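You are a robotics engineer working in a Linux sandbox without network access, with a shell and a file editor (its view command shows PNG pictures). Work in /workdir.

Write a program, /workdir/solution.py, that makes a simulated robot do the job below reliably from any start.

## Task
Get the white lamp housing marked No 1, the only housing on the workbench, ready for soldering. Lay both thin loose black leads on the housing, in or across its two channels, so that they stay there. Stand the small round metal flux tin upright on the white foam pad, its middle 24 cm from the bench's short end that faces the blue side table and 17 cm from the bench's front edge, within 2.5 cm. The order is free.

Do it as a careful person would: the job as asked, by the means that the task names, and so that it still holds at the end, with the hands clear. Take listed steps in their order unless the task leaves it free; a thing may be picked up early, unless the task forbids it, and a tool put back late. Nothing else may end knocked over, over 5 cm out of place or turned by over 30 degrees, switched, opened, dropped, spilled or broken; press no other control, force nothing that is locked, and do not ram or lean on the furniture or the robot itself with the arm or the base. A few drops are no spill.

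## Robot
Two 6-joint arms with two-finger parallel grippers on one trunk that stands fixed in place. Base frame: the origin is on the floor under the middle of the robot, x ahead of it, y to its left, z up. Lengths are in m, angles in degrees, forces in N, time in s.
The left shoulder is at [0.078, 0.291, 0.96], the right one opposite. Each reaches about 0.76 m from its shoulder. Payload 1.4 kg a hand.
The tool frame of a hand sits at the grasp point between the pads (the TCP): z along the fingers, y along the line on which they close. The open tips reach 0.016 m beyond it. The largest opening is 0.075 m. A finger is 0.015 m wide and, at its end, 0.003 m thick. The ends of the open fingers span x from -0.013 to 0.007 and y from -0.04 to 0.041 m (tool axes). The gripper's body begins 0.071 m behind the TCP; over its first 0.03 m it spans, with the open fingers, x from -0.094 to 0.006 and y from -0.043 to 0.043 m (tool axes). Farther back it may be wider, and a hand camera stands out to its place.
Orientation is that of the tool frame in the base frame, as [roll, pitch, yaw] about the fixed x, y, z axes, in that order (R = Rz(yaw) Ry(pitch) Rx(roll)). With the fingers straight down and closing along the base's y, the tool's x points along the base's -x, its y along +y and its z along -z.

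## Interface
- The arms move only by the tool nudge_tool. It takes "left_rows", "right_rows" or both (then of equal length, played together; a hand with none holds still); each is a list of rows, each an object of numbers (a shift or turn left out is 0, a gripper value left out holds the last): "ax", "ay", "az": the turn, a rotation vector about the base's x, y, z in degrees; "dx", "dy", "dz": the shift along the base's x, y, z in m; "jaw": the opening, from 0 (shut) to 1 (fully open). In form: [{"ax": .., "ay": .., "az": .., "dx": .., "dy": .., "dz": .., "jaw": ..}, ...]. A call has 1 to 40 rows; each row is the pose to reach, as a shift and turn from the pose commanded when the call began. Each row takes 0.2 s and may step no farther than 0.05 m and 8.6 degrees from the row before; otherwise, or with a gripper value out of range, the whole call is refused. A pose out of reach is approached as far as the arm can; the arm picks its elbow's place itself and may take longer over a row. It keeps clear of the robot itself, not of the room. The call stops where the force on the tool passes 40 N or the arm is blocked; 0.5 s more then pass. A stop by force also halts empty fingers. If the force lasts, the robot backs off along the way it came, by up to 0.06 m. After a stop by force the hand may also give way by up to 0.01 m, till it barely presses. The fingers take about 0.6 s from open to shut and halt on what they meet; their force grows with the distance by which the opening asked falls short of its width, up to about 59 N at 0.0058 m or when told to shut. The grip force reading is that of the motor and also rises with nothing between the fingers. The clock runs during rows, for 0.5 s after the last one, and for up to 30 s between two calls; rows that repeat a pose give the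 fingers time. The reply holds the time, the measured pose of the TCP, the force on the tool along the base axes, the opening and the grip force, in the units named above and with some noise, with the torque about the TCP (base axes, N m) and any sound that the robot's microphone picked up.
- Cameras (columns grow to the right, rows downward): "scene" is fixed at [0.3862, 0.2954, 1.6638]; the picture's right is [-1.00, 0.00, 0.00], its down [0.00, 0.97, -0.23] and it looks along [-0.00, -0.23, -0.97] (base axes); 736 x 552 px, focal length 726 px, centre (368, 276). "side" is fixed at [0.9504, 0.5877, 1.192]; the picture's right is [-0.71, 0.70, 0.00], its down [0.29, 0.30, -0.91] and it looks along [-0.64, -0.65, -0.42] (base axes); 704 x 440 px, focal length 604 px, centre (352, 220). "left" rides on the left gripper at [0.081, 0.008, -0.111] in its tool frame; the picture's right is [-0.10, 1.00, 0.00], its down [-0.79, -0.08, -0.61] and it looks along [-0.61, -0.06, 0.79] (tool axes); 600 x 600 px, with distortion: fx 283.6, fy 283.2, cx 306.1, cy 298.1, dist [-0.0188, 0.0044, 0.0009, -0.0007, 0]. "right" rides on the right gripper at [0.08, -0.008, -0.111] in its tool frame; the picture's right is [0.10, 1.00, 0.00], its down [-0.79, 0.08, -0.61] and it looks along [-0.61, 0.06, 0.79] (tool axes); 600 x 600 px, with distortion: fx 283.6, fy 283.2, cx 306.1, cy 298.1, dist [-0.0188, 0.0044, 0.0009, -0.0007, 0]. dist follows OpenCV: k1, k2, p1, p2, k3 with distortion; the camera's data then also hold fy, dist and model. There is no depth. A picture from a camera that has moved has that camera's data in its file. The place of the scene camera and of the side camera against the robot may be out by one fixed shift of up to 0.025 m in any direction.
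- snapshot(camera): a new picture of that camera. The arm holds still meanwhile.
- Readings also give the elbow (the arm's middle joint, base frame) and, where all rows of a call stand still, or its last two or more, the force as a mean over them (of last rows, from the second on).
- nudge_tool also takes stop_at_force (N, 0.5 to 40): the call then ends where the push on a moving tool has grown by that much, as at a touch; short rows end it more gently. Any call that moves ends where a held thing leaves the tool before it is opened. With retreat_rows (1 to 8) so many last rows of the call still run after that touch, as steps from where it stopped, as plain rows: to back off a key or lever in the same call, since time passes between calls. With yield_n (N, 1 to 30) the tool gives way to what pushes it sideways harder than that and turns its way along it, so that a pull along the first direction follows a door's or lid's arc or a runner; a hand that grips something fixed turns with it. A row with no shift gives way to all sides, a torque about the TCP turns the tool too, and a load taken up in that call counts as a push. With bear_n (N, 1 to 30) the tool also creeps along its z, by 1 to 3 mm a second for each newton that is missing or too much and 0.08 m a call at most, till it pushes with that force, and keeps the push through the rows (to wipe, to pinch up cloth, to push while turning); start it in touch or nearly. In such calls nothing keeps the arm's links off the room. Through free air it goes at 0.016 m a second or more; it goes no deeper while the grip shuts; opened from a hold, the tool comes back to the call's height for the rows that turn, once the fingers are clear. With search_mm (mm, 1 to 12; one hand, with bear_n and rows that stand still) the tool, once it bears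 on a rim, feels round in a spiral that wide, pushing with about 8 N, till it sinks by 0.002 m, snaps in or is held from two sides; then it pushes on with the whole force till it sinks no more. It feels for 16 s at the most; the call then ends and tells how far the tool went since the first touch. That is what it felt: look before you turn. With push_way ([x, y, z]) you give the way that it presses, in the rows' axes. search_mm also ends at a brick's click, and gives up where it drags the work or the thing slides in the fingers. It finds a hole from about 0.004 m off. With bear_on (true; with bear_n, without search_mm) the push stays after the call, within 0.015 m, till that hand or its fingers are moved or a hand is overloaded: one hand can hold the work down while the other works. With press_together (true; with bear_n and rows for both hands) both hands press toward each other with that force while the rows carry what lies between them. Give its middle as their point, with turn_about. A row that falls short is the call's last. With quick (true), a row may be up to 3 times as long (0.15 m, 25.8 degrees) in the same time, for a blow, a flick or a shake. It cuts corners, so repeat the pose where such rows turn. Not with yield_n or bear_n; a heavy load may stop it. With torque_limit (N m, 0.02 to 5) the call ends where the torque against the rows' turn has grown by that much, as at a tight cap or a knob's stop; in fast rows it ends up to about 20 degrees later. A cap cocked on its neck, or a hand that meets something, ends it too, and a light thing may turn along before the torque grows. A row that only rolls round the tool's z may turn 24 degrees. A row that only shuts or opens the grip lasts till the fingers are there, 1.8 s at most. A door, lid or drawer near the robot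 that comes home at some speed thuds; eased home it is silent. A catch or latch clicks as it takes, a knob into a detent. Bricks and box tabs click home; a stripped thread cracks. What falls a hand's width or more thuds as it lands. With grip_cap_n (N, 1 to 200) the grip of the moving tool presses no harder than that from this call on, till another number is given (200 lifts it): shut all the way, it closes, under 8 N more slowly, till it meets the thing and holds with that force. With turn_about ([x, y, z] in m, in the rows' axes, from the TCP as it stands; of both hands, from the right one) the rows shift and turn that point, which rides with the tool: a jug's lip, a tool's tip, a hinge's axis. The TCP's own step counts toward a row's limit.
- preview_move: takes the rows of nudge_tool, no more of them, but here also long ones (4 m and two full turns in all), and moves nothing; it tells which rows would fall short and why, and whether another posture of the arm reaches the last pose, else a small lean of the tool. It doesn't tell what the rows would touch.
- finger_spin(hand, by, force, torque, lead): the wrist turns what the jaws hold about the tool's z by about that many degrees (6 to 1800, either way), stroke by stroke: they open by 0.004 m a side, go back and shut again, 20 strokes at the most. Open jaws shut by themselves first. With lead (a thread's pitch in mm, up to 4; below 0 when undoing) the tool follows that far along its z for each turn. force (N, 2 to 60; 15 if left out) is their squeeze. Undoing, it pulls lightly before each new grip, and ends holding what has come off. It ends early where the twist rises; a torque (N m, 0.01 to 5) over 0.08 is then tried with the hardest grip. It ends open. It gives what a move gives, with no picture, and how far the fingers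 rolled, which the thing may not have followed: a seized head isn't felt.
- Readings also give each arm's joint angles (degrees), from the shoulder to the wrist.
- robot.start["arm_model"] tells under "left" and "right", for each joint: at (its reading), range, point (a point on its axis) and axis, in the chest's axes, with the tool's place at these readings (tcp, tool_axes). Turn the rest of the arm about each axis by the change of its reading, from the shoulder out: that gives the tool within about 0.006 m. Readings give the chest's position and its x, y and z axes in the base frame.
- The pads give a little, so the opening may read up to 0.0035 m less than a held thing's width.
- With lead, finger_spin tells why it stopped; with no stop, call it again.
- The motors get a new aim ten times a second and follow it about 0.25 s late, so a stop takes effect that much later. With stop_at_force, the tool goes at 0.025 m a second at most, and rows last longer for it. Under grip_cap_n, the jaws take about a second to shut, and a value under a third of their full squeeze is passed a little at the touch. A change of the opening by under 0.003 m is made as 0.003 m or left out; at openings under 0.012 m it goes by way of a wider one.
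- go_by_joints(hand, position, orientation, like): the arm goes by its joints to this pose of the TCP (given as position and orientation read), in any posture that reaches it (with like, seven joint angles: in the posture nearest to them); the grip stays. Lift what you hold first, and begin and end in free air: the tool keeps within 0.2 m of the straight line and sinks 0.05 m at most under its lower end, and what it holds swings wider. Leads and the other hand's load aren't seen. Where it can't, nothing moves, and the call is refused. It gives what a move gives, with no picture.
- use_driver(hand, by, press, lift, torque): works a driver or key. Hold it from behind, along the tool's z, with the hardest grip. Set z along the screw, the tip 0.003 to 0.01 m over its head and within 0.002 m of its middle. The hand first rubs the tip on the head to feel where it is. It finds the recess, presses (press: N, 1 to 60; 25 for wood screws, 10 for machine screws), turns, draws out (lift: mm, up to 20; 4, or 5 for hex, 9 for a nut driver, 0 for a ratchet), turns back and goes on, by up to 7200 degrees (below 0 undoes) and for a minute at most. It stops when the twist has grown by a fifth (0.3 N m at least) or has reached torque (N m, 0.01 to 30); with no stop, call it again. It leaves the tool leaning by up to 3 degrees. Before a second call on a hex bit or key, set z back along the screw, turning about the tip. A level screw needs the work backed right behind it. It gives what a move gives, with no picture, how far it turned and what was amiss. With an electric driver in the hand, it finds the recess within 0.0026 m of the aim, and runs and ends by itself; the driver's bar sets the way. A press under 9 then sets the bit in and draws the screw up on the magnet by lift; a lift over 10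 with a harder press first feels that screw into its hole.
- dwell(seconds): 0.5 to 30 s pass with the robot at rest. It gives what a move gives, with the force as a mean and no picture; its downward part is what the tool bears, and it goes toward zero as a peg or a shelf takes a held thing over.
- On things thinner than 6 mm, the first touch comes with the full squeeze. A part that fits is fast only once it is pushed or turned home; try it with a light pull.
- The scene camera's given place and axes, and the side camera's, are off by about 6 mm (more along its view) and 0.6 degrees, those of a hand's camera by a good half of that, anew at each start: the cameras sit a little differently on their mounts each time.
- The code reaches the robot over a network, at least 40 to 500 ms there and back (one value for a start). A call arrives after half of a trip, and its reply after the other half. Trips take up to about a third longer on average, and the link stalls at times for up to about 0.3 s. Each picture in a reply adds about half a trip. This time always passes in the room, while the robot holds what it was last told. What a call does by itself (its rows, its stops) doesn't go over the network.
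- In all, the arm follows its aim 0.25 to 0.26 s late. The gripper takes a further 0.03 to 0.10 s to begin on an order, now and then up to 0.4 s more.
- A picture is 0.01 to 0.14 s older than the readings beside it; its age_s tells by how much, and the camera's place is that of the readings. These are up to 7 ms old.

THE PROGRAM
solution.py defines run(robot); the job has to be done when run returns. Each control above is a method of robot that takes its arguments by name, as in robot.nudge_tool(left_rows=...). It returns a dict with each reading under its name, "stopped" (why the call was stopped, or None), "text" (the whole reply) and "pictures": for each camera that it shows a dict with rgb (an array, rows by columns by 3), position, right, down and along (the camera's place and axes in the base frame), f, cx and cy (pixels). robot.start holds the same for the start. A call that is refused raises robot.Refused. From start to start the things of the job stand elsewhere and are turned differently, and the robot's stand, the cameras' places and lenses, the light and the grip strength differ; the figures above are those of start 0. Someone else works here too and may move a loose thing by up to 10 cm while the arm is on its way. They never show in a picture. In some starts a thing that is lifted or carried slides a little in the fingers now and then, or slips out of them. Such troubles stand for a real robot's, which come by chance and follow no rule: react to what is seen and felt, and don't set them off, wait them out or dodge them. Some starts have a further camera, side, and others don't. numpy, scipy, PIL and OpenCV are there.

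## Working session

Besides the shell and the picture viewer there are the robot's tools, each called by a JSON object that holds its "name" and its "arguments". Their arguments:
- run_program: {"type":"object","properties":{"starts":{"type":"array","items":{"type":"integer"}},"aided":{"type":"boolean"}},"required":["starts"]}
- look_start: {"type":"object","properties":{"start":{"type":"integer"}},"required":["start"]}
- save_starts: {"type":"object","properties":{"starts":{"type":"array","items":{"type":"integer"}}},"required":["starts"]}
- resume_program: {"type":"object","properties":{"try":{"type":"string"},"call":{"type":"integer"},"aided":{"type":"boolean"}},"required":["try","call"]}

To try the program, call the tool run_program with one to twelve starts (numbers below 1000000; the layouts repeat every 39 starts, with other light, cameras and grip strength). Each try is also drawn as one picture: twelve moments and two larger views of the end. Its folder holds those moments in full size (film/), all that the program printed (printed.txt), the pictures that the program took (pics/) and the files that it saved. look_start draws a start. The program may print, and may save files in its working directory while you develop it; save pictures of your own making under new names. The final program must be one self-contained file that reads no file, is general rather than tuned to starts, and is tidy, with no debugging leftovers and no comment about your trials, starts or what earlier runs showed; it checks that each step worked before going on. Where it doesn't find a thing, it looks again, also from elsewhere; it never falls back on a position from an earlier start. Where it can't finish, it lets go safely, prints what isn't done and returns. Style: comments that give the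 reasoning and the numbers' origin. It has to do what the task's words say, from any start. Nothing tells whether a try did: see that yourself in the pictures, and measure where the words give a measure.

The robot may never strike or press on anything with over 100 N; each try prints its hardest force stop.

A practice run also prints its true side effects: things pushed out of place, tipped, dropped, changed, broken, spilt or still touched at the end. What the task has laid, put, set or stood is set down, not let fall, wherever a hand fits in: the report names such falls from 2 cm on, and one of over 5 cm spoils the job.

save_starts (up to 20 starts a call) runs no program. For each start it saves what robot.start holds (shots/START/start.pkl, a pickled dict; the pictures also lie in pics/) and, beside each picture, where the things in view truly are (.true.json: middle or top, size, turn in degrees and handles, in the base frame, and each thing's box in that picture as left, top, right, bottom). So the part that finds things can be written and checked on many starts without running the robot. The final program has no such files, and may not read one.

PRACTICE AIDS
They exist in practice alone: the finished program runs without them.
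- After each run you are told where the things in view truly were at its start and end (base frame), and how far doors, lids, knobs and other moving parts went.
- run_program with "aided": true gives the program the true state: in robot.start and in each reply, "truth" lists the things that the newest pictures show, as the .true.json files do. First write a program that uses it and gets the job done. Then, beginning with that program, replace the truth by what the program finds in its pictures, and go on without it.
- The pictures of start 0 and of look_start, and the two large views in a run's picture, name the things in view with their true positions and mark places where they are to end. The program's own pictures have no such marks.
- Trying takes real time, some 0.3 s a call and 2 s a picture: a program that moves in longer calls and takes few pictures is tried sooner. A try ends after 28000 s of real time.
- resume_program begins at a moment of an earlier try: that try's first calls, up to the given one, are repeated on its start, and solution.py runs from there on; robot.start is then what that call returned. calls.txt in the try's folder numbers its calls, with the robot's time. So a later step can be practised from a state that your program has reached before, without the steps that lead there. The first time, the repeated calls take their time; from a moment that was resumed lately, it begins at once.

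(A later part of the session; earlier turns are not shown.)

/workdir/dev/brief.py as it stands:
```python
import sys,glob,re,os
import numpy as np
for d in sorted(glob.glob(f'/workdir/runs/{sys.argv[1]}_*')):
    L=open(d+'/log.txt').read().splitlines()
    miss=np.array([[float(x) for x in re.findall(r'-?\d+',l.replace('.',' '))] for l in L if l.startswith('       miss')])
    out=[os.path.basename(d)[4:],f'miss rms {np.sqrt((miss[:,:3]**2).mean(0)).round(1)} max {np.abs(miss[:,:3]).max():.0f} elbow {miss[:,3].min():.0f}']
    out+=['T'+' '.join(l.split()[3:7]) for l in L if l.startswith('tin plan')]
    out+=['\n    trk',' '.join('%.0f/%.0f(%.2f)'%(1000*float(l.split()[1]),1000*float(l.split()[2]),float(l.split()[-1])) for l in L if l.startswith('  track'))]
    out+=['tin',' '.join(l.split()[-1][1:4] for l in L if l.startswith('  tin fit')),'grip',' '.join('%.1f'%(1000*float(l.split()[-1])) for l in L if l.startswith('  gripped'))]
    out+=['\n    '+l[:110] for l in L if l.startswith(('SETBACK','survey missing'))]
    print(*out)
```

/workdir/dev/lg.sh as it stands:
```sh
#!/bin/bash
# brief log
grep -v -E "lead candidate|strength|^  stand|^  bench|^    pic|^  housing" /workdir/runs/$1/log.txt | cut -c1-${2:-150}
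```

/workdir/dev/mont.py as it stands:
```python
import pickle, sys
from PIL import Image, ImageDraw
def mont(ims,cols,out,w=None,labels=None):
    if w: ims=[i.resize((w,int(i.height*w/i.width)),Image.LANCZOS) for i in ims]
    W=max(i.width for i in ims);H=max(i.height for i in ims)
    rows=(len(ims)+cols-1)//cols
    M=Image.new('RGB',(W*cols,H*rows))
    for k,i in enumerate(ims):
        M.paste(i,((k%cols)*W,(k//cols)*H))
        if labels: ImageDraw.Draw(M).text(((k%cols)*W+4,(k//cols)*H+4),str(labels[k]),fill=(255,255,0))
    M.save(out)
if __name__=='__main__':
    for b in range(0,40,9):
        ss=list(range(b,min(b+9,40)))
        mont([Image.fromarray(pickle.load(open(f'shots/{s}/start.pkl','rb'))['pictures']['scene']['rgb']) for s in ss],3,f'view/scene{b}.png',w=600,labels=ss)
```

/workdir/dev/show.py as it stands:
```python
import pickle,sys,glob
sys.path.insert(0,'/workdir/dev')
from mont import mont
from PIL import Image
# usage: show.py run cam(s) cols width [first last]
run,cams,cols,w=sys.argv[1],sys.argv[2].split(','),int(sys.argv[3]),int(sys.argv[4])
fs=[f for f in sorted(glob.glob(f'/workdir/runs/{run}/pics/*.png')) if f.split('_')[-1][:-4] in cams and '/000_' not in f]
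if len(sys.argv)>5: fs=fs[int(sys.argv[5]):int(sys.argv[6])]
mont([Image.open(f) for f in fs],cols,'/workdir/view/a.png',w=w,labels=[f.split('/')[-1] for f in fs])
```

{"name": "run_program", "arguments": {"starts": [17,28,100,101,102,103,104,105,106,107,108,109]}}

```text
start 17: the program ran to its end; ended at 139 s after 81 calls; force stops 0; side effects: none; picture: runs/016_start17/film.png
truly, at the start (base frame, m): connector lead middle [0.527, 0.128, 0.767], turned 148.0 degrees; lamp housing middle [0.444, -0.05, 0.786], turned -88.0 degrees; connector lead middle [0.638, 0.155, 0.769], turned 105.0 degrees; flux tin middle [0.582, -0.109, 0.783], turned -70.0 degrees; white foam pad top [0.56, 0.21, 0.762], turned -90.0 degrees; led strip middle [0.443, -0.23, 0.761], turned -90.0 degrees; led strip middle [0.478, -0.222, 0.762], turned -91.0 degrees; led strip middle [0.487, -0.217, 0.766], turned -90.0 degrees; led strip middle [0.452, -0.26, 0.763], turned 94.0 degrees; led strip middle [0.492, -0.196, 0.761], turned 87.0 degrees; led strip middle [0.461, -0.261, 0.764], turned -88.0 degrees; led strip middle [0.478, -0.248, 0.766], turned -90.0 degrees; led strip middle [0.503, -0.222, 0.763], turned 89.0 degrees; led strip middle [0.516, -0.219, 0.761], turned -90.0 degrees; led strip middle [0.518, -0.231, 0.765], turned 106.0 degrees; led strip middle [0.526, -0.216, 0.763], turned -92.0 degrees
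truly, at the end (base frame, m): connector lead middle [0.432, -0.039, 0.812], turned -159.0 degrees; lamp housing middle [0.444, -0.05, 0.786], turned -88.0 degrees; connector lead middle [0.435, -0.067, 0.81], turned 180.0 degrees; flux tin middle [0.563, 0.163, 0.773], turned -71.0 degrees; white foam pad top [0.56, 0.21, 0.762], turned -90.0 degrees; board offcut middle [0.449, -0.451, 0.761], turned 173.0 degrees; board offcut middle [0.472, -0.469, 0.761], turned -96.0 degrees; board offcut middle [0.481, -0.487, 0.761], turned -124.0 degrees; board offcut middle [0.473, -0.373, 0.761], turned -176.0 degrees; wire stripper handle middle [0.497, -0.389, 0.765], turned to -0.0 degrees (shut 38.0, open 0.0); insulation scrap middle [0.459, -0.338, 0.761], turned -107.0 degrees; led strip panel middle [0.536, -0.586, 0.761], turned -95.0 degrees; insulation scrap middle [0.478, -0.346, 0.761], turned -70.0 degrees; insulation scrap middle [0.508, -0.354, 0.761], turned -39.0 degrees; tip thermometer middle [0.505, -0.745, 0.775], turned -90.0 degrees; led strip middle [0.452, -0.26, 0.763], turned 94.0 degrees
truly, parts that move: wire stripper handle turns from 38 (shut) to 0 (open) degrees: -0 at the start, -0 to -0 on the way, -0 at the end; housing carton front flap turns from 0 (shut) to 130 (open) degrees: -0 at the start, -0 to -0 on the way, -0 at the end
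Done: both leads lie on the housing and the tin stands at its place.

start 28: the program ran to its end; ended at 192 s after 109 calls; force stops 0; side effects: none; picture: runs/016_start28/film.png
truly, at the start (base frame, m): connector lead middle [0.504, 0.106, 0.767], turned 156.0 degrees; lamp housing middle [0.444, -0.05, 0.786], turned -88.0 degrees; connector lead middle [0.635, 0.182, 0.766], turned -130.0 degrees; flux tin middle [0.582, -0.109, 0.783], turned -70.0 degrees; white foam pad top [0.56, 0.21, 0.762], turned -90.0 degrees; led strip middle [0.443, -0.23, 0.761], turned -90.0 degrees; led strip middle [0.492, -0.196, 0.761], turned 87.0 degrees; led strip middle [0.478, -0.222, 0.762], turned -91.0 degrees; led strip middle [0.487, -0.217, 0.766], turned -90.0 degrees; led strip middle [0.452, -0.26, 0.763], turned 94.0 degrees; led strip middle [0.478, -0.248, 0.766], turned -90.0 degrees; led strip middle [0.461, -0.261, 0.764], turned -88.0 degrees; led strip middle [0.503, -0.222, 0.763], turned 89.0 degrees; led strip middle [0.516, -0.219, 0.761], turned -90.0 degrees; led strip middle [0.526, -0.216, 0.763], turned -92.0 degrees; led strip middle [0.518, -0.231, 0.765], turned 106.0 degrees
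truly, at the end (base frame, m): connector lead middle [0.421, -0.04, 0.809], turned -160.0 degrees; lamp housing middle [0.444, -0.05, 0.786], turned -88.0 degrees; connector lead middle [0.426, -0.059, 0.809], turned 171.0 degrees; flux tin middle [0.566, 0.161, 0.773], turned -75.0 degrees; white foam pad top [0.56, 0.21, 0.762], turned -90.0 degrees; board offcut middle [0.449, -0.451, 0.761], turned 173.0 degrees; board offcut middle [0.472, -0.469, 0.761], turned -96.0 degrees; board offcut middle [0.481, -0.487, 0.761], turned -124.0 degrees; insulation scrap middle [0.445, -0.38, 0.761], turned -178.0 degrees; insulation scrap middle [0.492, -0.438, 0.761], turned -122.0 degrees; insulation scrap middle [0.466, -0.367, 0.761], turned -170.0 degrees; board offcut middle [0.473, -0.373, 0.761], turned -176.0 degrees; wire stripper handle middle [0.497, -0.389, 0.765], turned to -0.0 degrees (shut 38.0, open 0.0); insulation scrap middle [0.459, -0.338, 0.761], turned -107.0 degrees; insulation scrap middle [0.474, -0.353, 0.761], turned -92.0 degrees; led strip panel middle [0.536, -0.586, 0.761], turned -95.0 degrees
truly, parts that move: wire stripper handle turns from 38 (shut) to 0 (open) degrees: -0 at the start, -0 to -0 on the way, -0 at the end
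Setback: the lead isn't where it was
Setback: the housing isn't where it was
Done: both leads lie on the housing and the tin stands at its place.

start 100: the program ran to its end; ended at 194 s after 103 calls; force stops 0; side effects: none; picture: runs/016_start100/film.png
truly, at the start (base frame, m): connector lead middle [0.58, 0.117, 0.767], turned 42.0 degrees; lamp housing middle [0.494, -0.05, 0.786], turned -88.0 degrees; connector lead middle [0.546, 0.265, 0.764], turned -49.0 degrees; flux tin middle [0.632, -0.109, 0.783], turned -70.0 degrees; white foam pad top [0.61, 0.21, 0.762], turned -90.0 degrees; soldering iron plug middle [0.509, 0.2, 0.665], turned -90.0 degrees; led strip middle [0.493, -0.23, 0.761], turned -90.0 degrees; led strip middle [0.502, -0.26, 0.763], turned 94.0 degrees; led strip middle [0.528, -0.222, 0.762], turned -91.0 degrees; led strip middle [0.537, -0.217, 0.766], turned -90.0 degrees; led strip middle [0.542, -0.196, 0.761], turned 87.0 degrees; led strip middle [0.511, -0.261, 0.764], turned -88.0 degrees; led strip middle [0.528, -0.248, 0.766], turned -90.0 degrees; led strip middle [0.553, -0.222, 0.763], turned 89.0 degrees; led strip middle [0.566, -0.219, 0.761], turned -90.0 degrees; led strip middle [0.568, -0.231, 0.765], turned 106.0 degrees
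truly, at the end (base frame, m): connector lead middle [0.49, -0.07, 0.811], turned 15.0 degrees; lamp housing middle [0.493, -0.052, 0.786], turned -88.0 degrees; connector lead middle [0.486, -0.036, 0.809], turned 1.0 degrees; flux tin middle [0.613, 0.155, 0.773], turned -101.0 degrees; white foam pad top [0.61, 0.21, 0.762], turned -90.0 degrees; board offcut middle [0.499, -0.451, 0.761], turned 173.0 degrees; board offcut middle [0.522, -0.469, 0.761], turned -96.0 degrees; board offcut middle [0.531, -0.487, 0.761], turned -124.0 degrees; board offcut middle [0.523, -0.373, 0.761], turned -176.0 degrees; wire stripper handle middle [0.547, -0.389, 0.765], turned to -0.0 degrees (shut 38.0, open 0.0); led strip panel middle [0.586, -0.586, 0.761], turned -95.0 degrees; insulation scrap middle [0.528, -0.346, 0.761], turned -70.0 degrees
truly, parts that move: wire stripper handle turns from 38 (shut) to 0 (open) degrees: -0 at the start, -0 to -0 on the way, -0 at the end
Done: both leads lie on the housing and the tin stands at its place.

start 101: the program ran to its end; ended at 184 s after 107 calls; force stops 0; side effects: none; picture: runs/016_start101/film.png
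truly, at the start (base frame, m): connector lead middle [0.535, 0.031, 0.766], turned 8.0 degrees; lamp housing middle [0.494, -0.1, 0.786], turned -88.0 degrees; connector lead middle [0.63, 0.162, 0.764], turned -120.0 degrees; flux tin middle [0.632, -0.159, 0.783], turned -70.0 degrees; white foam pad top [0.61, 0.16, 0.762], turned -90.0 degrees; led strip middle [0.493, -0.28, 0.761], turned -90.0 degrees; led strip middle [0.502, -0.31, 0.763], turned 94.0 degrees; led strip middle [0.528, -0.272, 0.762], turned -91.0 degrees; led strip middle [0.537, -0.267, 0.766], turned -90.0 degrees; led strip middle [0.542, -0.246, 0.761], turned 87.0 degrees; led strip middle [0.511, -0.311, 0.764], turned -88.0 degrees; led strip middle [0.528, -0.298, 0.766], turned -90.0 degrees; led strip middle [0.552, -0.272, 0.763], turned 89.0 degrees; led strip middle [0.566, -0.269, 0.761], turned -90.0 degrees; led strip middle [0.568, -0.281, 0.765], turned 106.0 degrees; led strip middle [0.576, -0.266, 0.763], turned -92.0 degrees
truly, at the end (base frame, m): connector lead middle [0.505, -0.078, 0.812], turned 23.0 degrees; lamp housing middle [0.494, -0.1, 0.786], turned -88.0 degrees; connector lead middle [0.505, -0.12, 0.811], turned 179.0 degrees; flux tin middle [0.616, 0.111, 0.773], turned -99.0 degrees; white foam pad top [0.61, 0.16, 0.762], turned -90.0 degrees; board offcut middle [0.499, -0.501, 0.761], turned 173.0 degrees; board offcut middle [0.522, -0.519, 0.761], turned -96.0 degrees; board offcut middle [0.531, -0.537, 0.761], turned -124.0 degrees; board offcut middle [0.523, -0.423, 0.761], turned -176.0 degrees; wire stripper handle middle [0.547, -0.439, 0.765], turned to -0.0 degrees (shut 38.0, open 0.0)
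truly, parts that move: wire stripper handle turns from 38 (shut) to 0 (open) degrees: -0 at the start, -0 to -0 on the way, -0 at the end; housing carton front flap turns from 0 (shut) to 130 (open) degrees: -0 at the start, -0 to -0 on the way, -0 at the end
Done: both leads lie on the housing and the tin stands at its place.

start 102: the program ran to its end; ended at 190 s after 101 calls; force stops 0; side effects: none; picture: runs/016_start102/film.png
truly, at the start (base frame, m): connector lead middle [0.535, 0.122, 0.766], turned 24.0 degrees; lamp housing middle [0.494, 0.0, 0.786], turned -88.0 degrees; connector lead middle [0.662, 0.22, 0.765], turned -53.0 degrees; flux tin middle [0.632, -0.059, 0.783], turned -70.0 degrees; white foam pad top [0.61, 0.26, 0.762], turned -90.0 degrees; led strip middle [0.493, -0.18, 0.761], turned -90.0 degrees; soldering iron plug middle [0.509, 0.25, 0.665], turned -90.0 degrees; led strip middle [0.502, -0.21, 0.763], turned 94.0 degrees; led strip middle [0.528, -0.172, 0.762], turned -91.0 degrees; led strip middle [0.511, -0.211, 0.764], turned -88.0 degrees; led strip middle [0.537, -0.167, 0.766], turned -90.0 degrees; led strip middle [0.542, -0.146, 0.761], turned 87.0 degrees; led strip middle [0.528, -0.198, 0.766], turned -90.0 degrees; led strip middle [0.553, -0.172, 0.763], turned 89.0 degrees; led strip middle [0.566, -0.169, 0.761], turned -90.0 degrees; led strip middle [0.568, -0.181, 0.765], turned 106.0 degrees
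truly, at the end (base frame, m): connector lead middle [0.483, -0.02, 0.808], turned 23.0 degrees; lamp housing middle [0.494, 0.0, 0.786], turned -88.0 degrees; connector lead middle [0.487, 0.011, 0.809], turned -9.0 degrees; flux tin middle [0.614, 0.217, 0.773], turned -70.0 degrees; white foam pad top [0.61, 0.26, 0.762], turned -90.0 degrees; board offcut middle [0.499, -0.401, 0.761], turned 173.0 degrees; board offcut middle [0.522, -0.419, 0.761], turned -96.0 degrees; board offcut middle [0.531, -0.437, 0.761], turned -124.0 degrees; tip thermometer middle [0.555, -0.695, 0.775], turned -90.0 degrees; led strip panel middle [0.586, -0.536, 0.761], turned -95.0 degrees; board offcut middle [0.523, -0.323, 0.761], turned -176.0 degrees
Done: both leads lie on the housing and the tin stands at its place.

start 103: the program ran to its end; ended at 130 s after 82 calls; force stops 0; side effects: none; picture: runs/016_start103/film.png
truly, at the start (base frame, m): connector lead middle [0.508, 0.171, 0.767], turned 25.0 degrees; lamp housing middle [0.394, 0.0, 0.786], turned -88.0 degrees; connector lead middle [0.472, 0.231, 0.764], turned 151.0 degrees; flux tin middle [0.532, -0.059, 0.783], turned -70.0 degrees; white foam pad top [0.51, 0.26, 0.762], turned -90.0 degrees; led strip middle [0.393, -0.18, 0.761], turned -90.0 degrees; led strip middle [0.428, -0.172, 0.762], turned -91.0 degrees; led strip middle [0.437, -0.167, 0.766], turned -90.0 degrees; led strip middle [0.442, -0.146, 0.761], turned 87.0 degrees; led strip middle [0.402, -0.21, 0.763], turned 94.0 degrees; led strip middle [0.411, -0.211, 0.764], turned -88.0 degrees; led strip middle [0.428, -0.198, 0.766], turned -90.0 degrees; led strip middle [0.453, -0.172, 0.763],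 turned 89.0 degrees; led strip middle [0.466, -0.169, 0.761], turned -90.0 degrees; soldering iron middle [0.576, -0.1, 0.861], turned 52.0 degrees; led strip middle [0.468, -0.181, 0.765], turned 106.0 degrees
truly, at the end (base frame, m): connector lead middle [0.392, 0.022, 0.81], turned 25.0 degrees; lamp housing middle [0.394, 0.0, 0.786], turned -88.0 degrees; connector lead middle [0.388, -0.014, 0.81], turned -174.0 degrees; flux tin middle [0.515, 0.21, 0.773], turned -75.0 degrees; white foam pad top [0.51, 0.26, 0.762], turned -90.0 degrees; board offcut middle [0.399, -0.401, 0.761], turned 173.0 degrees; board offcut middle [0.431, -0.437, 0.761], turned -124.0 degrees; board offcut middle [0.422, -0.419, 0.761], turned -96.0 degrees; insulation scrap middle [0.401, -0.373, 0.761], turned -144.0 degrees; led strip panel middle [0.486, -0.536, 0.761], turned -95.0 degrees; tip thermometer middle [0.455, -0.695, 0.775], turned -90.0 degrees; insulation scrap middle [0.442, -0.388, 0.761], turned -122.0 degrees; insulation scrap middle [0.395, -0.33, 0.761], turned -178.0 degrees; insulation scrap middle [0.416, -0.317, 0.761], turned -170.0 degrees; board offcut middle [0.423, -0.323, 0.761], turned -176.0 degrees; wire stripper handle middle [0.447, -0.339, 0.765], turned to -0.0 degrees (shut 38.0, open 0.0)
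truly, parts that move: wire stripper handle turns from 38 (shut) to 0 (open) degrees: -0 at the start, -0 to -0 on the way, -0 at the end; housing carton front flap turns from 0 (shut) to 130 (open) degrees: -0 at the start, -0 to -0 on the way, -0 at the end
Done: both leads lie on the housing and the tin stands at its place.

start 104: the program ran to its end; ended at 164 s after 100 calls; force stops 0; side effects: none; picture: runs/016_start104/film.png
truly, at the start (base frame, m): connector lead middle [0.598, 0.122, 0.767], turned -74.0 degrees; lamp housing middle [0.444, -0.05, 0.786], turned -88.0 degrees; connector lead middle [0.543, 0.265, 0.764], turned 143.0 degrees; flux tin middle [0.582, -0.109, 0.783], turned -70.0 degrees; white foam pad top [0.56, 0.21, 0.762], turned -90.0 degrees; led strip middle [0.443, -0.23, 0.761], turned -90.0 degrees; led strip middle [0.492, -0.196, 0.761], turned 87.0 degrees; led strip middle [0.478, -0.222, 0.762], turned -91.0 degrees; led strip middle [0.487, -0.217, 0.766], turned -90.0 degrees; led strip middle [0.452, -0.26, 0.763], turned 94.0 degrees; led strip middle [0.478, -0.248, 0.766], turned -90.0 degrees; led strip middle [0.461, -0.261, 0.764], turned -88.0 degrees; led strip middle [0.503, -0.221, 0.763], turned 89.0 degrees; led strip middle [0.516, -0.219, 0.761], turned -90.0 degrees; soldering iron plug middle [0.459, 0.2, 0.665], turned -90.0 degrees; led strip middle [0.526, -0.216, 0.763], turned -92.0 degrees
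truly, at the end (base frame, m): connector lead middle [0.431, -0.069, 0.811], turned -151.0 degrees; lamp housing middle [0.444, -0.05, 0.786], turned -88.0 degrees; connector lead middle [0.44, -0.032, 0.811], turned 179.0 degrees; flux tin middle [0.558, 0.163, 0.773], turned -79.0 degrees; white foam pad top [0.56, 0.21, 0.762], turned -90.0 degrees; board offcut middle [0.449, -0.451, 0.761], turned 173.0 degrees; board offcut middle [0.472, -0.469, 0.761], turned -96.0 degrees; board offcut middle [0.481, -0.487, 0.761], turned -124.0 degrees; board offcut middle [0.473, -0.373, 0.761], turned -176.0 degrees; wire stripper handle middle [0.497, -0.389, 0.765], turned to -0.0 degrees (shut 38.0, open 0.0); insulation scrap middle [0.459, -0.338, 0.761], turned -107.0 degrees; led strip panel middle [0.536, -0.586, 0.761], turned -95.0 degrees; insulation scrap middle [0.478, -0.346, 0.761], turned -70.0 degrees; tip thermometer middle [0.505, -0.745, 0.775], turned -90.0 degrees; led strip middle [0.452, -0.26, 0.763], turned 94.0 degrees; led strip middle [0.461, -0.261, 0.764], turned -88.0 degrees
truly, parts that move: wire stripper handle turns from 38 (shut) to 0 (open) degrees: -0 at the start, -0 to -0 on the way, -0 at the end; soldering iron switch turns from -11 (shut) to 11 (open) degrees: 11 at the start, 11 to 11 on the way, 11 at the end; housing carton front flap turns from 0 (shut) to 130 (open) degrees: -0 at the start, -0 to -0 on the way, -0 at the end
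Setback: the thing slipped from the fingers
Done: both leads lie on the housing and the tin stands at its place.

start 105: the program ran to its end; ended at 205 s after 96 calls; force stops 0; side effects: none; picture: runs/016_start105/film.png
truly, at the start (base frame, m): connector lead middle [0.498, 0.187, 0.767], turned -150.0 degrees; lamp housing middle [0.444, -0.05, 0.786], turned -88.0 degrees; connector lead middle [0.531, 0.094, 0.764], turned -161.0 degrees; flux tin middle [0.582, -0.109, 0.783], turned -70.0 degrees; white foam pad top [0.56, 0.21, 0.762], turned -90.0 degrees; led strip middle [0.443, -0.23, 0.761], turned -90.0 degrees; led strip middle [0.492, -0.196, 0.761], turned 87.0 degrees; led strip middle [0.478, -0.222, 0.762], turned -91.0 degrees; led strip middle [0.487, -0.217, 0.766], turned -90.0 degrees; led strip middle [0.452, -0.26, 0.763], turned 94.0 degrees; led strip middle [0.461, -0.261, 0.764], turned -88.0 degrees; led strip middle [0.478, -0.248, 0.766], turned -90.0 degrees; led strip middle [0.503, -0.222, 0.763], turned 89.0 degrees; led strip middle [0.516, -0.219, 0.761], turned -90.0 degrees; led strip middle [0.518, -0.231, 0.765], turned 106.0 degrees; led strip middle [0.526, -0.216, 0.763], turned -92.0 degrees
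truly, at the end (base frame, m): connector lead middle [0.432, -0.038, 0.812], turned -154.0 degrees; lamp housing middle [0.444, -0.05, 0.786], turned -88.0 degrees; connector lead middle [0.399, -0.061, 0.794], turned 169.0 degrees; flux tin middle [0.564, 0.155, 0.773], turned -74.0 degrees; white foam pad top [0.56, 0.21, 0.762], turned -90.0 degrees; board offcut middle [0.449, -0.451, 0.761], turned 173.0 degrees; board offcut middle [0.472, -0.469, 0.761], turned -96.0 degrees; board offcut middle [0.481, -0.487, 0.761], turned -124.0 degrees; insulation scrap middle [0.466, -0.367, 0.761], turned -170.0 degrees; board offcut middle [0.473, -0.373, 0.761], turned -176.0 degrees; wire stripper handle middle [0.497, -0.389, 0.765], turned to -0.0 degrees (shut 38.0, open 0.0); insulation scrap middle [0.459, -0.338, 0.761], turned -107.0 degrees; insulation scrap middle [0.474, -0.353, 0.761], turned -92.0 degrees; insulation scrap middle [0.482, -0.362, 0.761], turned -83.0 degrees; insulation scrap middle [0.478, -0.346, 0.761], turned -70.0 degrees; led strip panel middle [0.536, -0.586, 0.761], turned -95.0 degrees
truly, parts that move: wire stripper handle turns from 38 (shut) to 0 (open) degrees: -0 at the start, -0 to -0 on the way, -0 at the end; housing carton front flap turns from 0 (shut) to 130 (open) degrees: -0 at the start, -0 to -0 on the way, -0 at the end
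Setback: the thing slipped from the fingers
Done: both leads lie on the housing and the tin stands at its place.

start 106: the program ran to its end; ended at 139 s after 77 calls; force stops 0; side effects: none; picture: runs/016_start106/film.png
truly, at the start (base frame, m): connector lead middle [0.504, 0.106, 0.767], turned 156.0 degrees; lamp housing middle [0.444, -0.05, 0.786], turned -88.0 degrees; connector lead middle [0.635, 0.182, 0.766], turned -130.0 degrees; flux tin middle [0.582, -0.109, 0.783], turned -70.0 degrees; white foam pad top [0.56, 0.21, 0.762], turned -90.0 degrees; led strip middle [0.443, -0.23, 0.761], turned -90.0 degrees; led strip middle [0.478, -0.222, 0.762], turned -91.0 degrees; led strip middle [0.492, -0.196, 0.761], turned 87.0 degrees; led strip middle [0.487, -0.217, 0.766], turned -90.0 degrees; led strip middle [0.452, -0.26, 0.763], turned 94.0 degrees; led strip middle [0.461, -0.261, 0.764], turned -88.0 degrees; led strip middle [0.478, -0.248, 0.766], turned -90.0 degrees; led strip middle [0.503, -0.222, 0.763], turned 89.0 degrees; led strip middle [0.516, -0.219, 0.761], turned -90.0 degrees; led strip middle [0.518, -0.231, 0.765], turned 106.0 degrees; led strip middle [0.526, -0.216, 0.763], turned -92.0 degrees
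truly, at the end (base frame, m): connector lead middle [0.429, -0.036, 0.811], turned -164.0 degrees; lamp housing middle [0.444, -0.05, 0.786], turned -88.0 degrees; connector lead middle [0.419, -0.059, 0.807], turned 175.0 degrees; flux tin middle [0.566, 0.157, 0.773], turned -76.0 degrees; white foam pad top [0.56, 0.21, 0.762], turned -90.0 degrees; board offcut middle [0.449, -0.451, 0.761], turned 173.0 degrees; board offcut middle [0.472, -0.469, 0.761], turned -96.0 degrees; board offcut middle [0.481, -0.487, 0.761], turned -124.0 degrees; insulation scrap middle [0.445, -0.38, 0.761], turned -178.0 degrees; insulation scrap middle [0.492, -0.438, 0.761], turned -122.0 degrees; insulation scrap middle [0.466, -0.367, 0.761], turned -170.0 degrees; board offcut middle [0.473, -0.373, 0.761], turned -176.0 degrees; wire stripper handle middle [0.497, -0.389, 0.765], turned to -0.0 degrees (shut 38.0, open 0.0); insulation scrap middle [0.459, -0.338, 0.761], turned -107.0 degrees; led strip panel middle [0.536, -0.586, 0.761], turned -95.0 degrees; insulation scrap middle [0.478, -0.346, 0.761], turned -70.0 degrees
truly, parts that move: wire stripper handle turns from 38 (shut) to 0 (open) degrees: -0 at the start, -0 to -0 on the way, -0 at the end; housing carton front flap turns from 0 (shut) to 130 (open) degrees: -0 at the start, -0 to -0 on the way, -0 at the end
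Done: both leads lie on the housing and the tin stands at its place.

start 107: the program ran to its end; ended at 149 s after 80 calls; force stops 0; side effects: none; picture: runs/016_start107/film.png
truly, at the start (base frame, m): connector lead middle [0.513, 0.117, 0.767], turned -168.0 degrees; lamp housing middle [0.444, 0.0, 0.786], turned -88.0 degrees; connector lead middle [0.505, 0.179, 0.764], turned -163.0 degrees; flux tin middle [0.582, -0.059, 0.783], turned -70.0 degrees; white foam pad top [0.56, 0.26, 0.762], turned -90.0 degrees; led strip middle [0.443, -0.18, 0.761], turned -90.0 degrees; led strip middle [0.478, -0.172, 0.762], turned -91.0 degrees; led strip middle [0.487, -0.167, 0.766], turned -90.0 degrees; led strip middle [0.492, -0.146, 0.761], turned 87.0 degrees; led strip middle [0.452, -0.21, 0.763], turned 94.0 degrees; led strip middle [0.461, -0.211, 0.764], turned -88.0 degrees; led strip middle [0.478, -0.198, 0.766], turned -90.0 degrees; led strip middle [0.503, -0.171, 0.763], turned 89.0 degrees; led strip middle [0.516, -0.169, 0.761], turned -90.0 degrees; led strip middle [0.518, -0.181, 0.765], turned 106.0 degrees; led strip middle [0.526, -0.166, 0.763], turned -92.0 degrees
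truly, at the end (base frame, m): connector lead middle [0.435, 0.013, 0.812], turned -159.0 degrees; lamp housing middle [0.444, 0.0, 0.786], turned -88.0 degrees; connector lead middle [0.443, -0.016, 0.81], turned -175.0 degrees; flux tin middle [0.567, 0.206, 0.773], turned -73.0 degrees; white foam pad top [0.56, 0.26, 0.762], turned -90.0 degrees; board offcut middle [0.449, -0.401, 0.761], turned 173.0 degrees; board offcut middle [0.472, -0.419, 0.761], turned -96.0 degrees; board offcut middle [0.481, -0.437, 0.761], turned -124.0 degrees; tip thermometer middle [0.505, -0.695, 0.775], turned -90.0 degrees; insulation scrap middle [0.492, -0.388, 0.761], turned -122.0 degrees; led strip panel middle [0.536, -0.536, 0.761], turned -95.0 degrees; insulation scrap middle [0.466, -0.317, 0.761], turned -170.0 degrees; board offcut middle [0.473, -0.323, 0.761], turned -176.0 degrees; wire stripper handle middle [0.497, -0.339, 0.765], turned to -0.0 degrees (shut 38.0, open 0.0); insulation scrap middle [0.482, -0.312, 0.761], turned -83.0 degrees; insulation scrap middle [0.474, -0.303, 0.761], turned -92.0 degrees
truly, parts that move: wire stripper handle turns from 38 (shut) to 0 (open) degrees: -0 at the start, -0 to -0 on the way, -0 at the end; housing carton front flap turns from 0 (shut) to 130 (open) degrees: -0 at the start, -0 to -0 on the way, -0 at the end
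Done: both leads lie on the housing and the tin stands at its place.

start 108: the program ran to its end; ended at 139 s after 80 calls; force stops 0; side effects: none; picture: runs/016_start108/film.png
truly, at the start (base frame, m): connector lead middle [0.571, 0.077, 0.767], turned -154.0 degrees; lamp housing middle [0.444, -0.05, 0.786], turned -88.0 degrees; connector lead middle [0.518, 0.175, 0.764], turned 146.0 degrees; flux tin middle [0.582, -0.109, 0.783], turned -70.0 degrees; white foam pad top [0.56, 0.21, 0.762], turned -90.0 degrees; led strip middle [0.443, -0.23, 0.761], turned -90.0 degrees; led strip middle [0.492, -0.196, 0.761], turned 87.0 degrees; led strip middle [0.478, -0.222, 0.762], turned -91.0 degrees; led strip middle [0.487, -0.217, 0.766], turned -90.0 degrees; led strip middle [0.452, -0.26, 0.763], turned 94.0 degrees; led strip middle [0.461, -0.261, 0.764], turned -88.0 degrees; led strip middle [0.478, -0.248, 0.766], turned -90.0 degrees; led strip middle [0.503, -0.222, 0.763], turned 89.0 degrees; led strip middle [0.516, -0.219, 0.761], turned -90.0 degrees; led strip middle [0.518, -0.231, 0.765], turned 106.0 degrees; led strip middle [0.526, -0.216, 0.763], turned -92.0 degrees
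truly, at the end (base frame, m): connector lead middle [0.437, -0.065, 0.815], turned -135.0 degrees; lamp housing middle [0.444, -0.05, 0.786], turned -88.0 degrees; connector lead middle [0.43, -0.022, 0.81], turned -172.0 degrees; flux tin middle [0.564, 0.164, 0.773], turned -69.0 degrees; white foam pad top [0.56, 0.21, 0.762], turned -90.0 degrees; board offcut middle [0.449, -0.451, 0.761], turned 173.0 degrees; board offcut middle [0.472, -0.469, 0.761], turned -96.0 degrees; board offcut middle [0.481, -0.487, 0.761], turned -124.0 degrees; board offcut middle [0.473, -0.373, 0.761], turned -176.0 degrees; insulation scrap middle [0.459, -0.338, 0.761], turned -107.0 degrees; wire stripper handle middle [0.497, -0.389, 0.765], turned to -0.0 degrees (shut 38.0, open 0.0); insulation scrap middle [0.474, -0.353, 0.761], turned -92.0 degrees; insulation scrap middle [0.482, -0.362, 0.761], turned -83.0 degrees; insulation scrap middle [0.478, -0.346, 0.761], turned -70.0 degrees; led strip panel middle [0.536, -0.586, 0.761], turned -95.0 degrees; tip thermometer middle [0.505, -0.745, 0.775], turned -90.0 degrees
truly, parts that move: wire stripper handle turns from 38 (shut) to 0 (open) degrees: -0 at the start, -0 to -0 on the way, -0 at the end; housing carton front flap turns from 0 (shut) to 130 (open) degrees: -0 at the start, -0 to -0 on the way, -0 at the end
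Done: both leads lie on the housing and the tin stands at its place.

start 109: the program ran to its end; ended at 163 s after 83 calls; force stops 0; side effects: none; picture: runs/016_start109/film.png
truly, at the start (base frame, m): connector lead middle [0.52, 0.125, 0.767], turned 13.0 degrees; lamp housing middle [0.444, 0.0, 0.786], turned -88.0 degrees; connector lead middle [0.487, 0.277, 0.764], turned 81.0 degrees; flux tin middle [0.582, -0.059, 0.783], turned -70.0 degrees; white foam pad top [0.56, 0.26, 0.762], turned -90.0 degrees; soldering iron plug middle [0.459, 0.25, 0.665], turned -90.0 degrees; led strip middle [0.443, -0.18, 0.761], turned -90.0 degrees; led strip middle [0.478, -0.172, 0.762], turned -91.0 degrees; led strip middle [0.492, -0.146, 0.761], turned 87.0 degrees; led strip middle [0.487, -0.167, 0.766], turned -90.0 degrees; led strip middle [0.452, -0.21, 0.763], turned 94.0 degrees; led strip middle [0.461, -0.211, 0.764], turned -88.0 degrees; led strip middle [0.478, -0.198, 0.766], turned -90.0 degrees; led strip middle [0.503, -0.172, 0.763], turned 89.0 degrees; led strip middle [0.516, -0.169, 0.761], turned -90.0 degrees; led strip middle [0.518, -0.181, 0.765], turned 106.0 degrees
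truly, at the end (base frame, m): connector lead middle [0.445, -0.018, 0.81], turned 31.0 degrees; lamp housing middle [0.444, 0.0, 0.786], turned -88.0 degrees; connector lead middle [0.448, 0.017, 0.81], turned 2.0 degrees; flux tin middle [0.567, 0.208, 0.773], turned -66.0 degrees; white foam pad top [0.56, 0.26, 0.762], turned -90.0 degrees; board offcut middle [0.449, -0.401, 0.761], turned 173.0 degrees; board offcut middle [0.472, -0.419, 0.761], turned -96.0 degrees; board offcut middle [0.481, -0.437, 0.761], turned -124.0 degrees; tip thermometer middle [0.505, -0.695, 0.775], turned -90.0 degrees; insulation scrap middle [0.445, -0.33, 0.761], turned -178.0 degrees; insulation scrap middle [0.492, -0.388, 0.761], turned -122.0 degrees; led strip panel middle [0.536, -0.536, 0.761], turned -95.0 degrees; insulation scrap middle [0.466, -0.317, 0.761], turned -170.0 degrees; board offcut middle [0.473, -0.323, 0.761], turned -176.0 degrees; wire stripper handle middle [0.497, -0.339, 0.765], turned to -0.0 degrees (shut 38.0, open 0.0); insulation scrap middle [0.482, -0.312, 0.761], turned -83.0 degrees
truly, parts that move: wire stripper handle turns from 38 (shut) to 0 (open) degrees: -0 at the start, -0 to -0 on the way, -0 at the end; housing carton front flap turns from 0 (shut) to 130 (open) degrees: -0 at the start, -0 to -0 on the way, -0 at the end
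Done: both leads lie on the housing and the tin stands at its place.
```

```bash
cd /workdir && python3 dev/brief.py 016; dev/lg.sh 016_start105 130 | grep -v miss | sed -n '/SETBACK/q;p' | tail -22; dev/lg.sh 016_start105 170| grep -v miss | grep -A8 SETBACK
```

```text
start100 miss rms [1.5 1.  2.2] max 5 elbow 31 Tright 1 (48, 49) Tleft -1 (-42, 25) 
    trk 0/-7(1.00) 0/-3(1.00) 10/-1(1.00) 0/3(0.99) tin .70 .77 .79 .64 .64 .66 grip 2.4 2.7 2.4 4.1
start101 miss rms [1.5 1.5 2.4] max 6 elbow 41 Tright 1 (48, 49) Tleft -1 (-42, 28) 
    trk 5/0(1.00) 0/-1(1.00) -15/8(1.00) 0/1(0.96) tin .67 .74 .77 .62 .65 .70 grip 2.6 2.6 2.9 4.5
start102 miss rms [1.5 1.5 2.7] max 5 elbow 32 Tright 1 (42, 49) Tleft 1 (24, 22) 
    trk 15/3(1.00) 0/2(1.00) 0/-11(1.00) 0/-2(1.00) tin .68 .69 .70 .65 .66 .63 grip 2.6 2.6 3.9 4.4
start103 miss rms [1.4 0.9 2.7] max 7 elbow 48 Tleft -1 (-60, 31) 
    trk -5/1(1.00) 0/-1(0.99) 0/-3(1.00) 0/-0(0.99) tin .62 .59 .61 grip 2.4 2.7 3.3
start104 miss rms [1.4 1.5 3.2] max 8 elbow 32 Tright 1 (48, 49) 
    trk 10/3(1.00) 0/-2(1.00) -5/-1(1.00) 0/-1(1.00) -5/-7(1.00) 0/-0(1.00) tin .68 .74 .76 grip 2.7 2.5 2.2 4.0 
    SETBACK the thing slipped from the fingers
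start105 miss rms [2.3 2.  4.2] max 13 elbow 30 Tright 1 (48, 49) 
    trk 15/0(1.00) 0/2(1.00) 15/-3(1.00) 0/2(1.00) 25/-5(0.90) 0/2(0.82) tin .68 .72 .75 grip 2.6 2.4 2.4 4.3 
    SETBACK the thing slipped from the fingers
start106 miss rms [1.6 1.2 3. ] max 9 elbow 31 Tright 1 (42, 49) 
    trk -10/-11(1.00) 0/0(1.00) 30/-13(1.00) 0/-2(1.00) tin .70 .72 .71 grip 2.9 2.6 4.5
start107 miss rms [1.4 1.  2.5] max 6 elbow 32 Tleft -1 (-54, 37) 
    trk 0/4(1.00) 0/1(1.00) -5/-4(1.00) 0/-2(1.00) tin .60 .60 .61 grip 2.5 2.9 4.0
start108 miss rms [1.4 1.8 3.2] max 11 elbow 32 Tright 1 (48, 49) 
    trk -10/0(1.00) 0/-2(1.00) 10/0(0.98) 0/2(1.00) tin .70 .74 .76 grip 2.7 2.7 4.1
start109 miss rms [1.5 1.6 2.2] max 7 elbow 34 Tleft -1 (-60, 37) 
    trk 0/-3(1.00) 0/0(0.99) -15/1(1.00) 0/-2(0.97) tin .59 .60 .63 grip 2.7 2.7 3.8
start17 miss rms [1.6 1.3 3.1] max 11 elbow 31 Tright 1 (42, 46) 
    trk -10/-11(1.00) 0/-1(1.00) 0/-20(1.00) 0/1(0.98) tin .67 .69 .67 grip 2.6 2.4 4.0
start28 miss rms [2.2 1.4 2.9] max 8 elbow 30 Tright 1 (48, 49) 
    trk -15/-12(1.00) 0/2(1.00) 20/-12(1.00) 0/-12(0.31) 30/-12(1.00) 0/-4(1.00) 20/-12(1.00) 0/-2(1.00) tin .70 .72 .76 grip 2.7 2.5 2.3 4.0 
    SETBACK the lead isn't where it was 
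    SETBACK the housing isn't where it was
      #33 t72 l [0.2173 0.5374 1.0022] aim [0. -0.001 -0.001] F [5. 6. 3.] op 0.0156 
  tin candidate [0.5753 -0.1162] 0.5482 0.9897
  tin candidate [0.709 0.5558] 0.2595 0.8764
survey housing [0.4351 -0.0594 0.811 92.6443 0. 0.] tin [0.5753 -0.1162 0.795] goal [0.5511 0.1588] loose ([0.5274 0.0772]) laid (
lead plan 0.9073 left [0.5296 0.0726 0.762] (3, 24) 0.0305
 travel left to [0.5296 0.0726 0.827] heights [1. 0.98 0.96 0.93 0.9 0.87 0.85]
      #35 t83 l [0.5243 0.0697 0.8256] aim [0.002 0.003 -0.008] F [3. -2. 2.] op 0.0306 
  track 0.015 -0.002667 2 seen 1 cover 1
      #37 t86 l [0.5491 0.0779 0.786] aim [-0.002 -0.003 -0.005] F [-7. 4. 1.] op 0.0306 
  track 0 0.0016 2 seen 0.7428 cover 1
      #39 t88 l [0.5461 0.0763 0.7746] aim [-0.005 0. -0.007] F [4. -2. 2.] op 0.0306 
      #40 t89 l [0.5474 0.0782 0.7699] aim [-0.004 0.002 -0.01] F [2. -0. 2.] op 0.0306 
      #41 t90 l [0.5468 0.0782 0.7663] aim [-0.004 0.001 -0.012] F [0. -1. 3.] op 0.0306 
      #42 t91 l [0.5469 0.0778 0.7659] aim [-0.004 0.002 -0.016] F [6. -3. 6.] op 0.0304 
      #43 t92 l [0.5467 0.0773 0.7657] aim [-0.004 0.002 -0.021] F [6. -3. 6.] op 0.0304 
      #44 t94 l [0.5492 0.0721 0.7657] aim [-0.007 0.008 -0.021] F [2. -2. 6.] op 0.0024 
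  gripped 0.0024
      #45 t95 l [0.547 0.0762 0.7857] aim [0.007 -0.002 0.01] F [2. -1. -2.] op 0.0024 
      #46 t97 l [0.5491 0.0759 0.8537] aim [0.001 0.002 0.007] F [2. -2. -2.] op 0.0024 
place plan [0.436 -0.0845 0.811] (-8, 24)
 travel left to [0.436 -0.0845 0.866] heights [0.85 0.86 0.86 0.86]
      #47 t99 l [0.5145 0.0097 0.8572] aim [-0.08 -0.095 0.003] F [-0. 1. -1.] op 0 stopped in row 6 (left hand): the held thing l
SETBACK the thing slipped from the fingers
      #48 t100 l [0.5148 0.0101 0.8574] aim [-0. -0. -0.] F [0. 0. -0.] op 0 
      #49 t101 l [0.5149 0.0103 0.8573] aim [-0. -0.001 -0.] F [-0. -0. 0.] op 0.0211 
      #50 t103 l [0.5136 0.0104 0.9025] aim [0. -0. -0.006] F [-6. 4. -2.] op 0.0211 
 travel left to [0.22 0.5399 0.9989] heights [0.91 0.92 0.93 0.95 0.96 0.98 0.99 1.]
      #51 t109 l [0.2151 0.5385 0.9992] aim [0.002 -0.002 0.002] F [2. 3. 2.] op 0.0211 
  tin candidate [0.5753 -0.1163] 0.5463 0.9896
  tin candidate [0.709 0.5558] 0.2589 0.8851
survey housing [0.4351 -0.0594 0.811 92.6101 0. 0.] tin [0.5753 -0.1163 0.795] goal [0.5511 0.1588] loose ([0.5249 0.0331]) laid ([0.4399 -0.0475])
```

View /workdir/runs/016_start105/film.png

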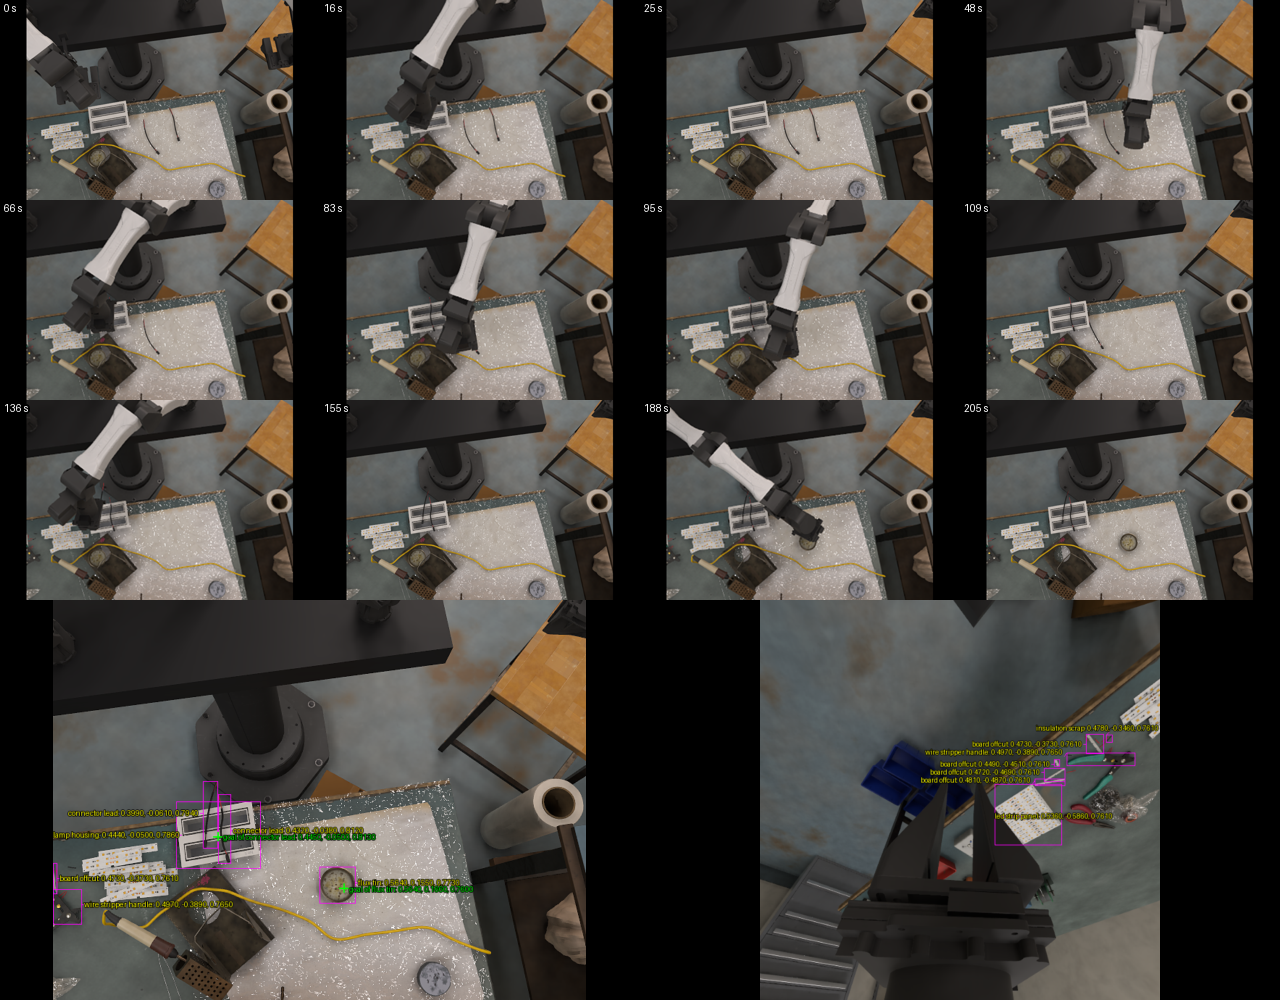

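```bash
cd /workdir && python3 dev/show.py 016_start105 left 4 400 2 12
```

```text
(no output)
```

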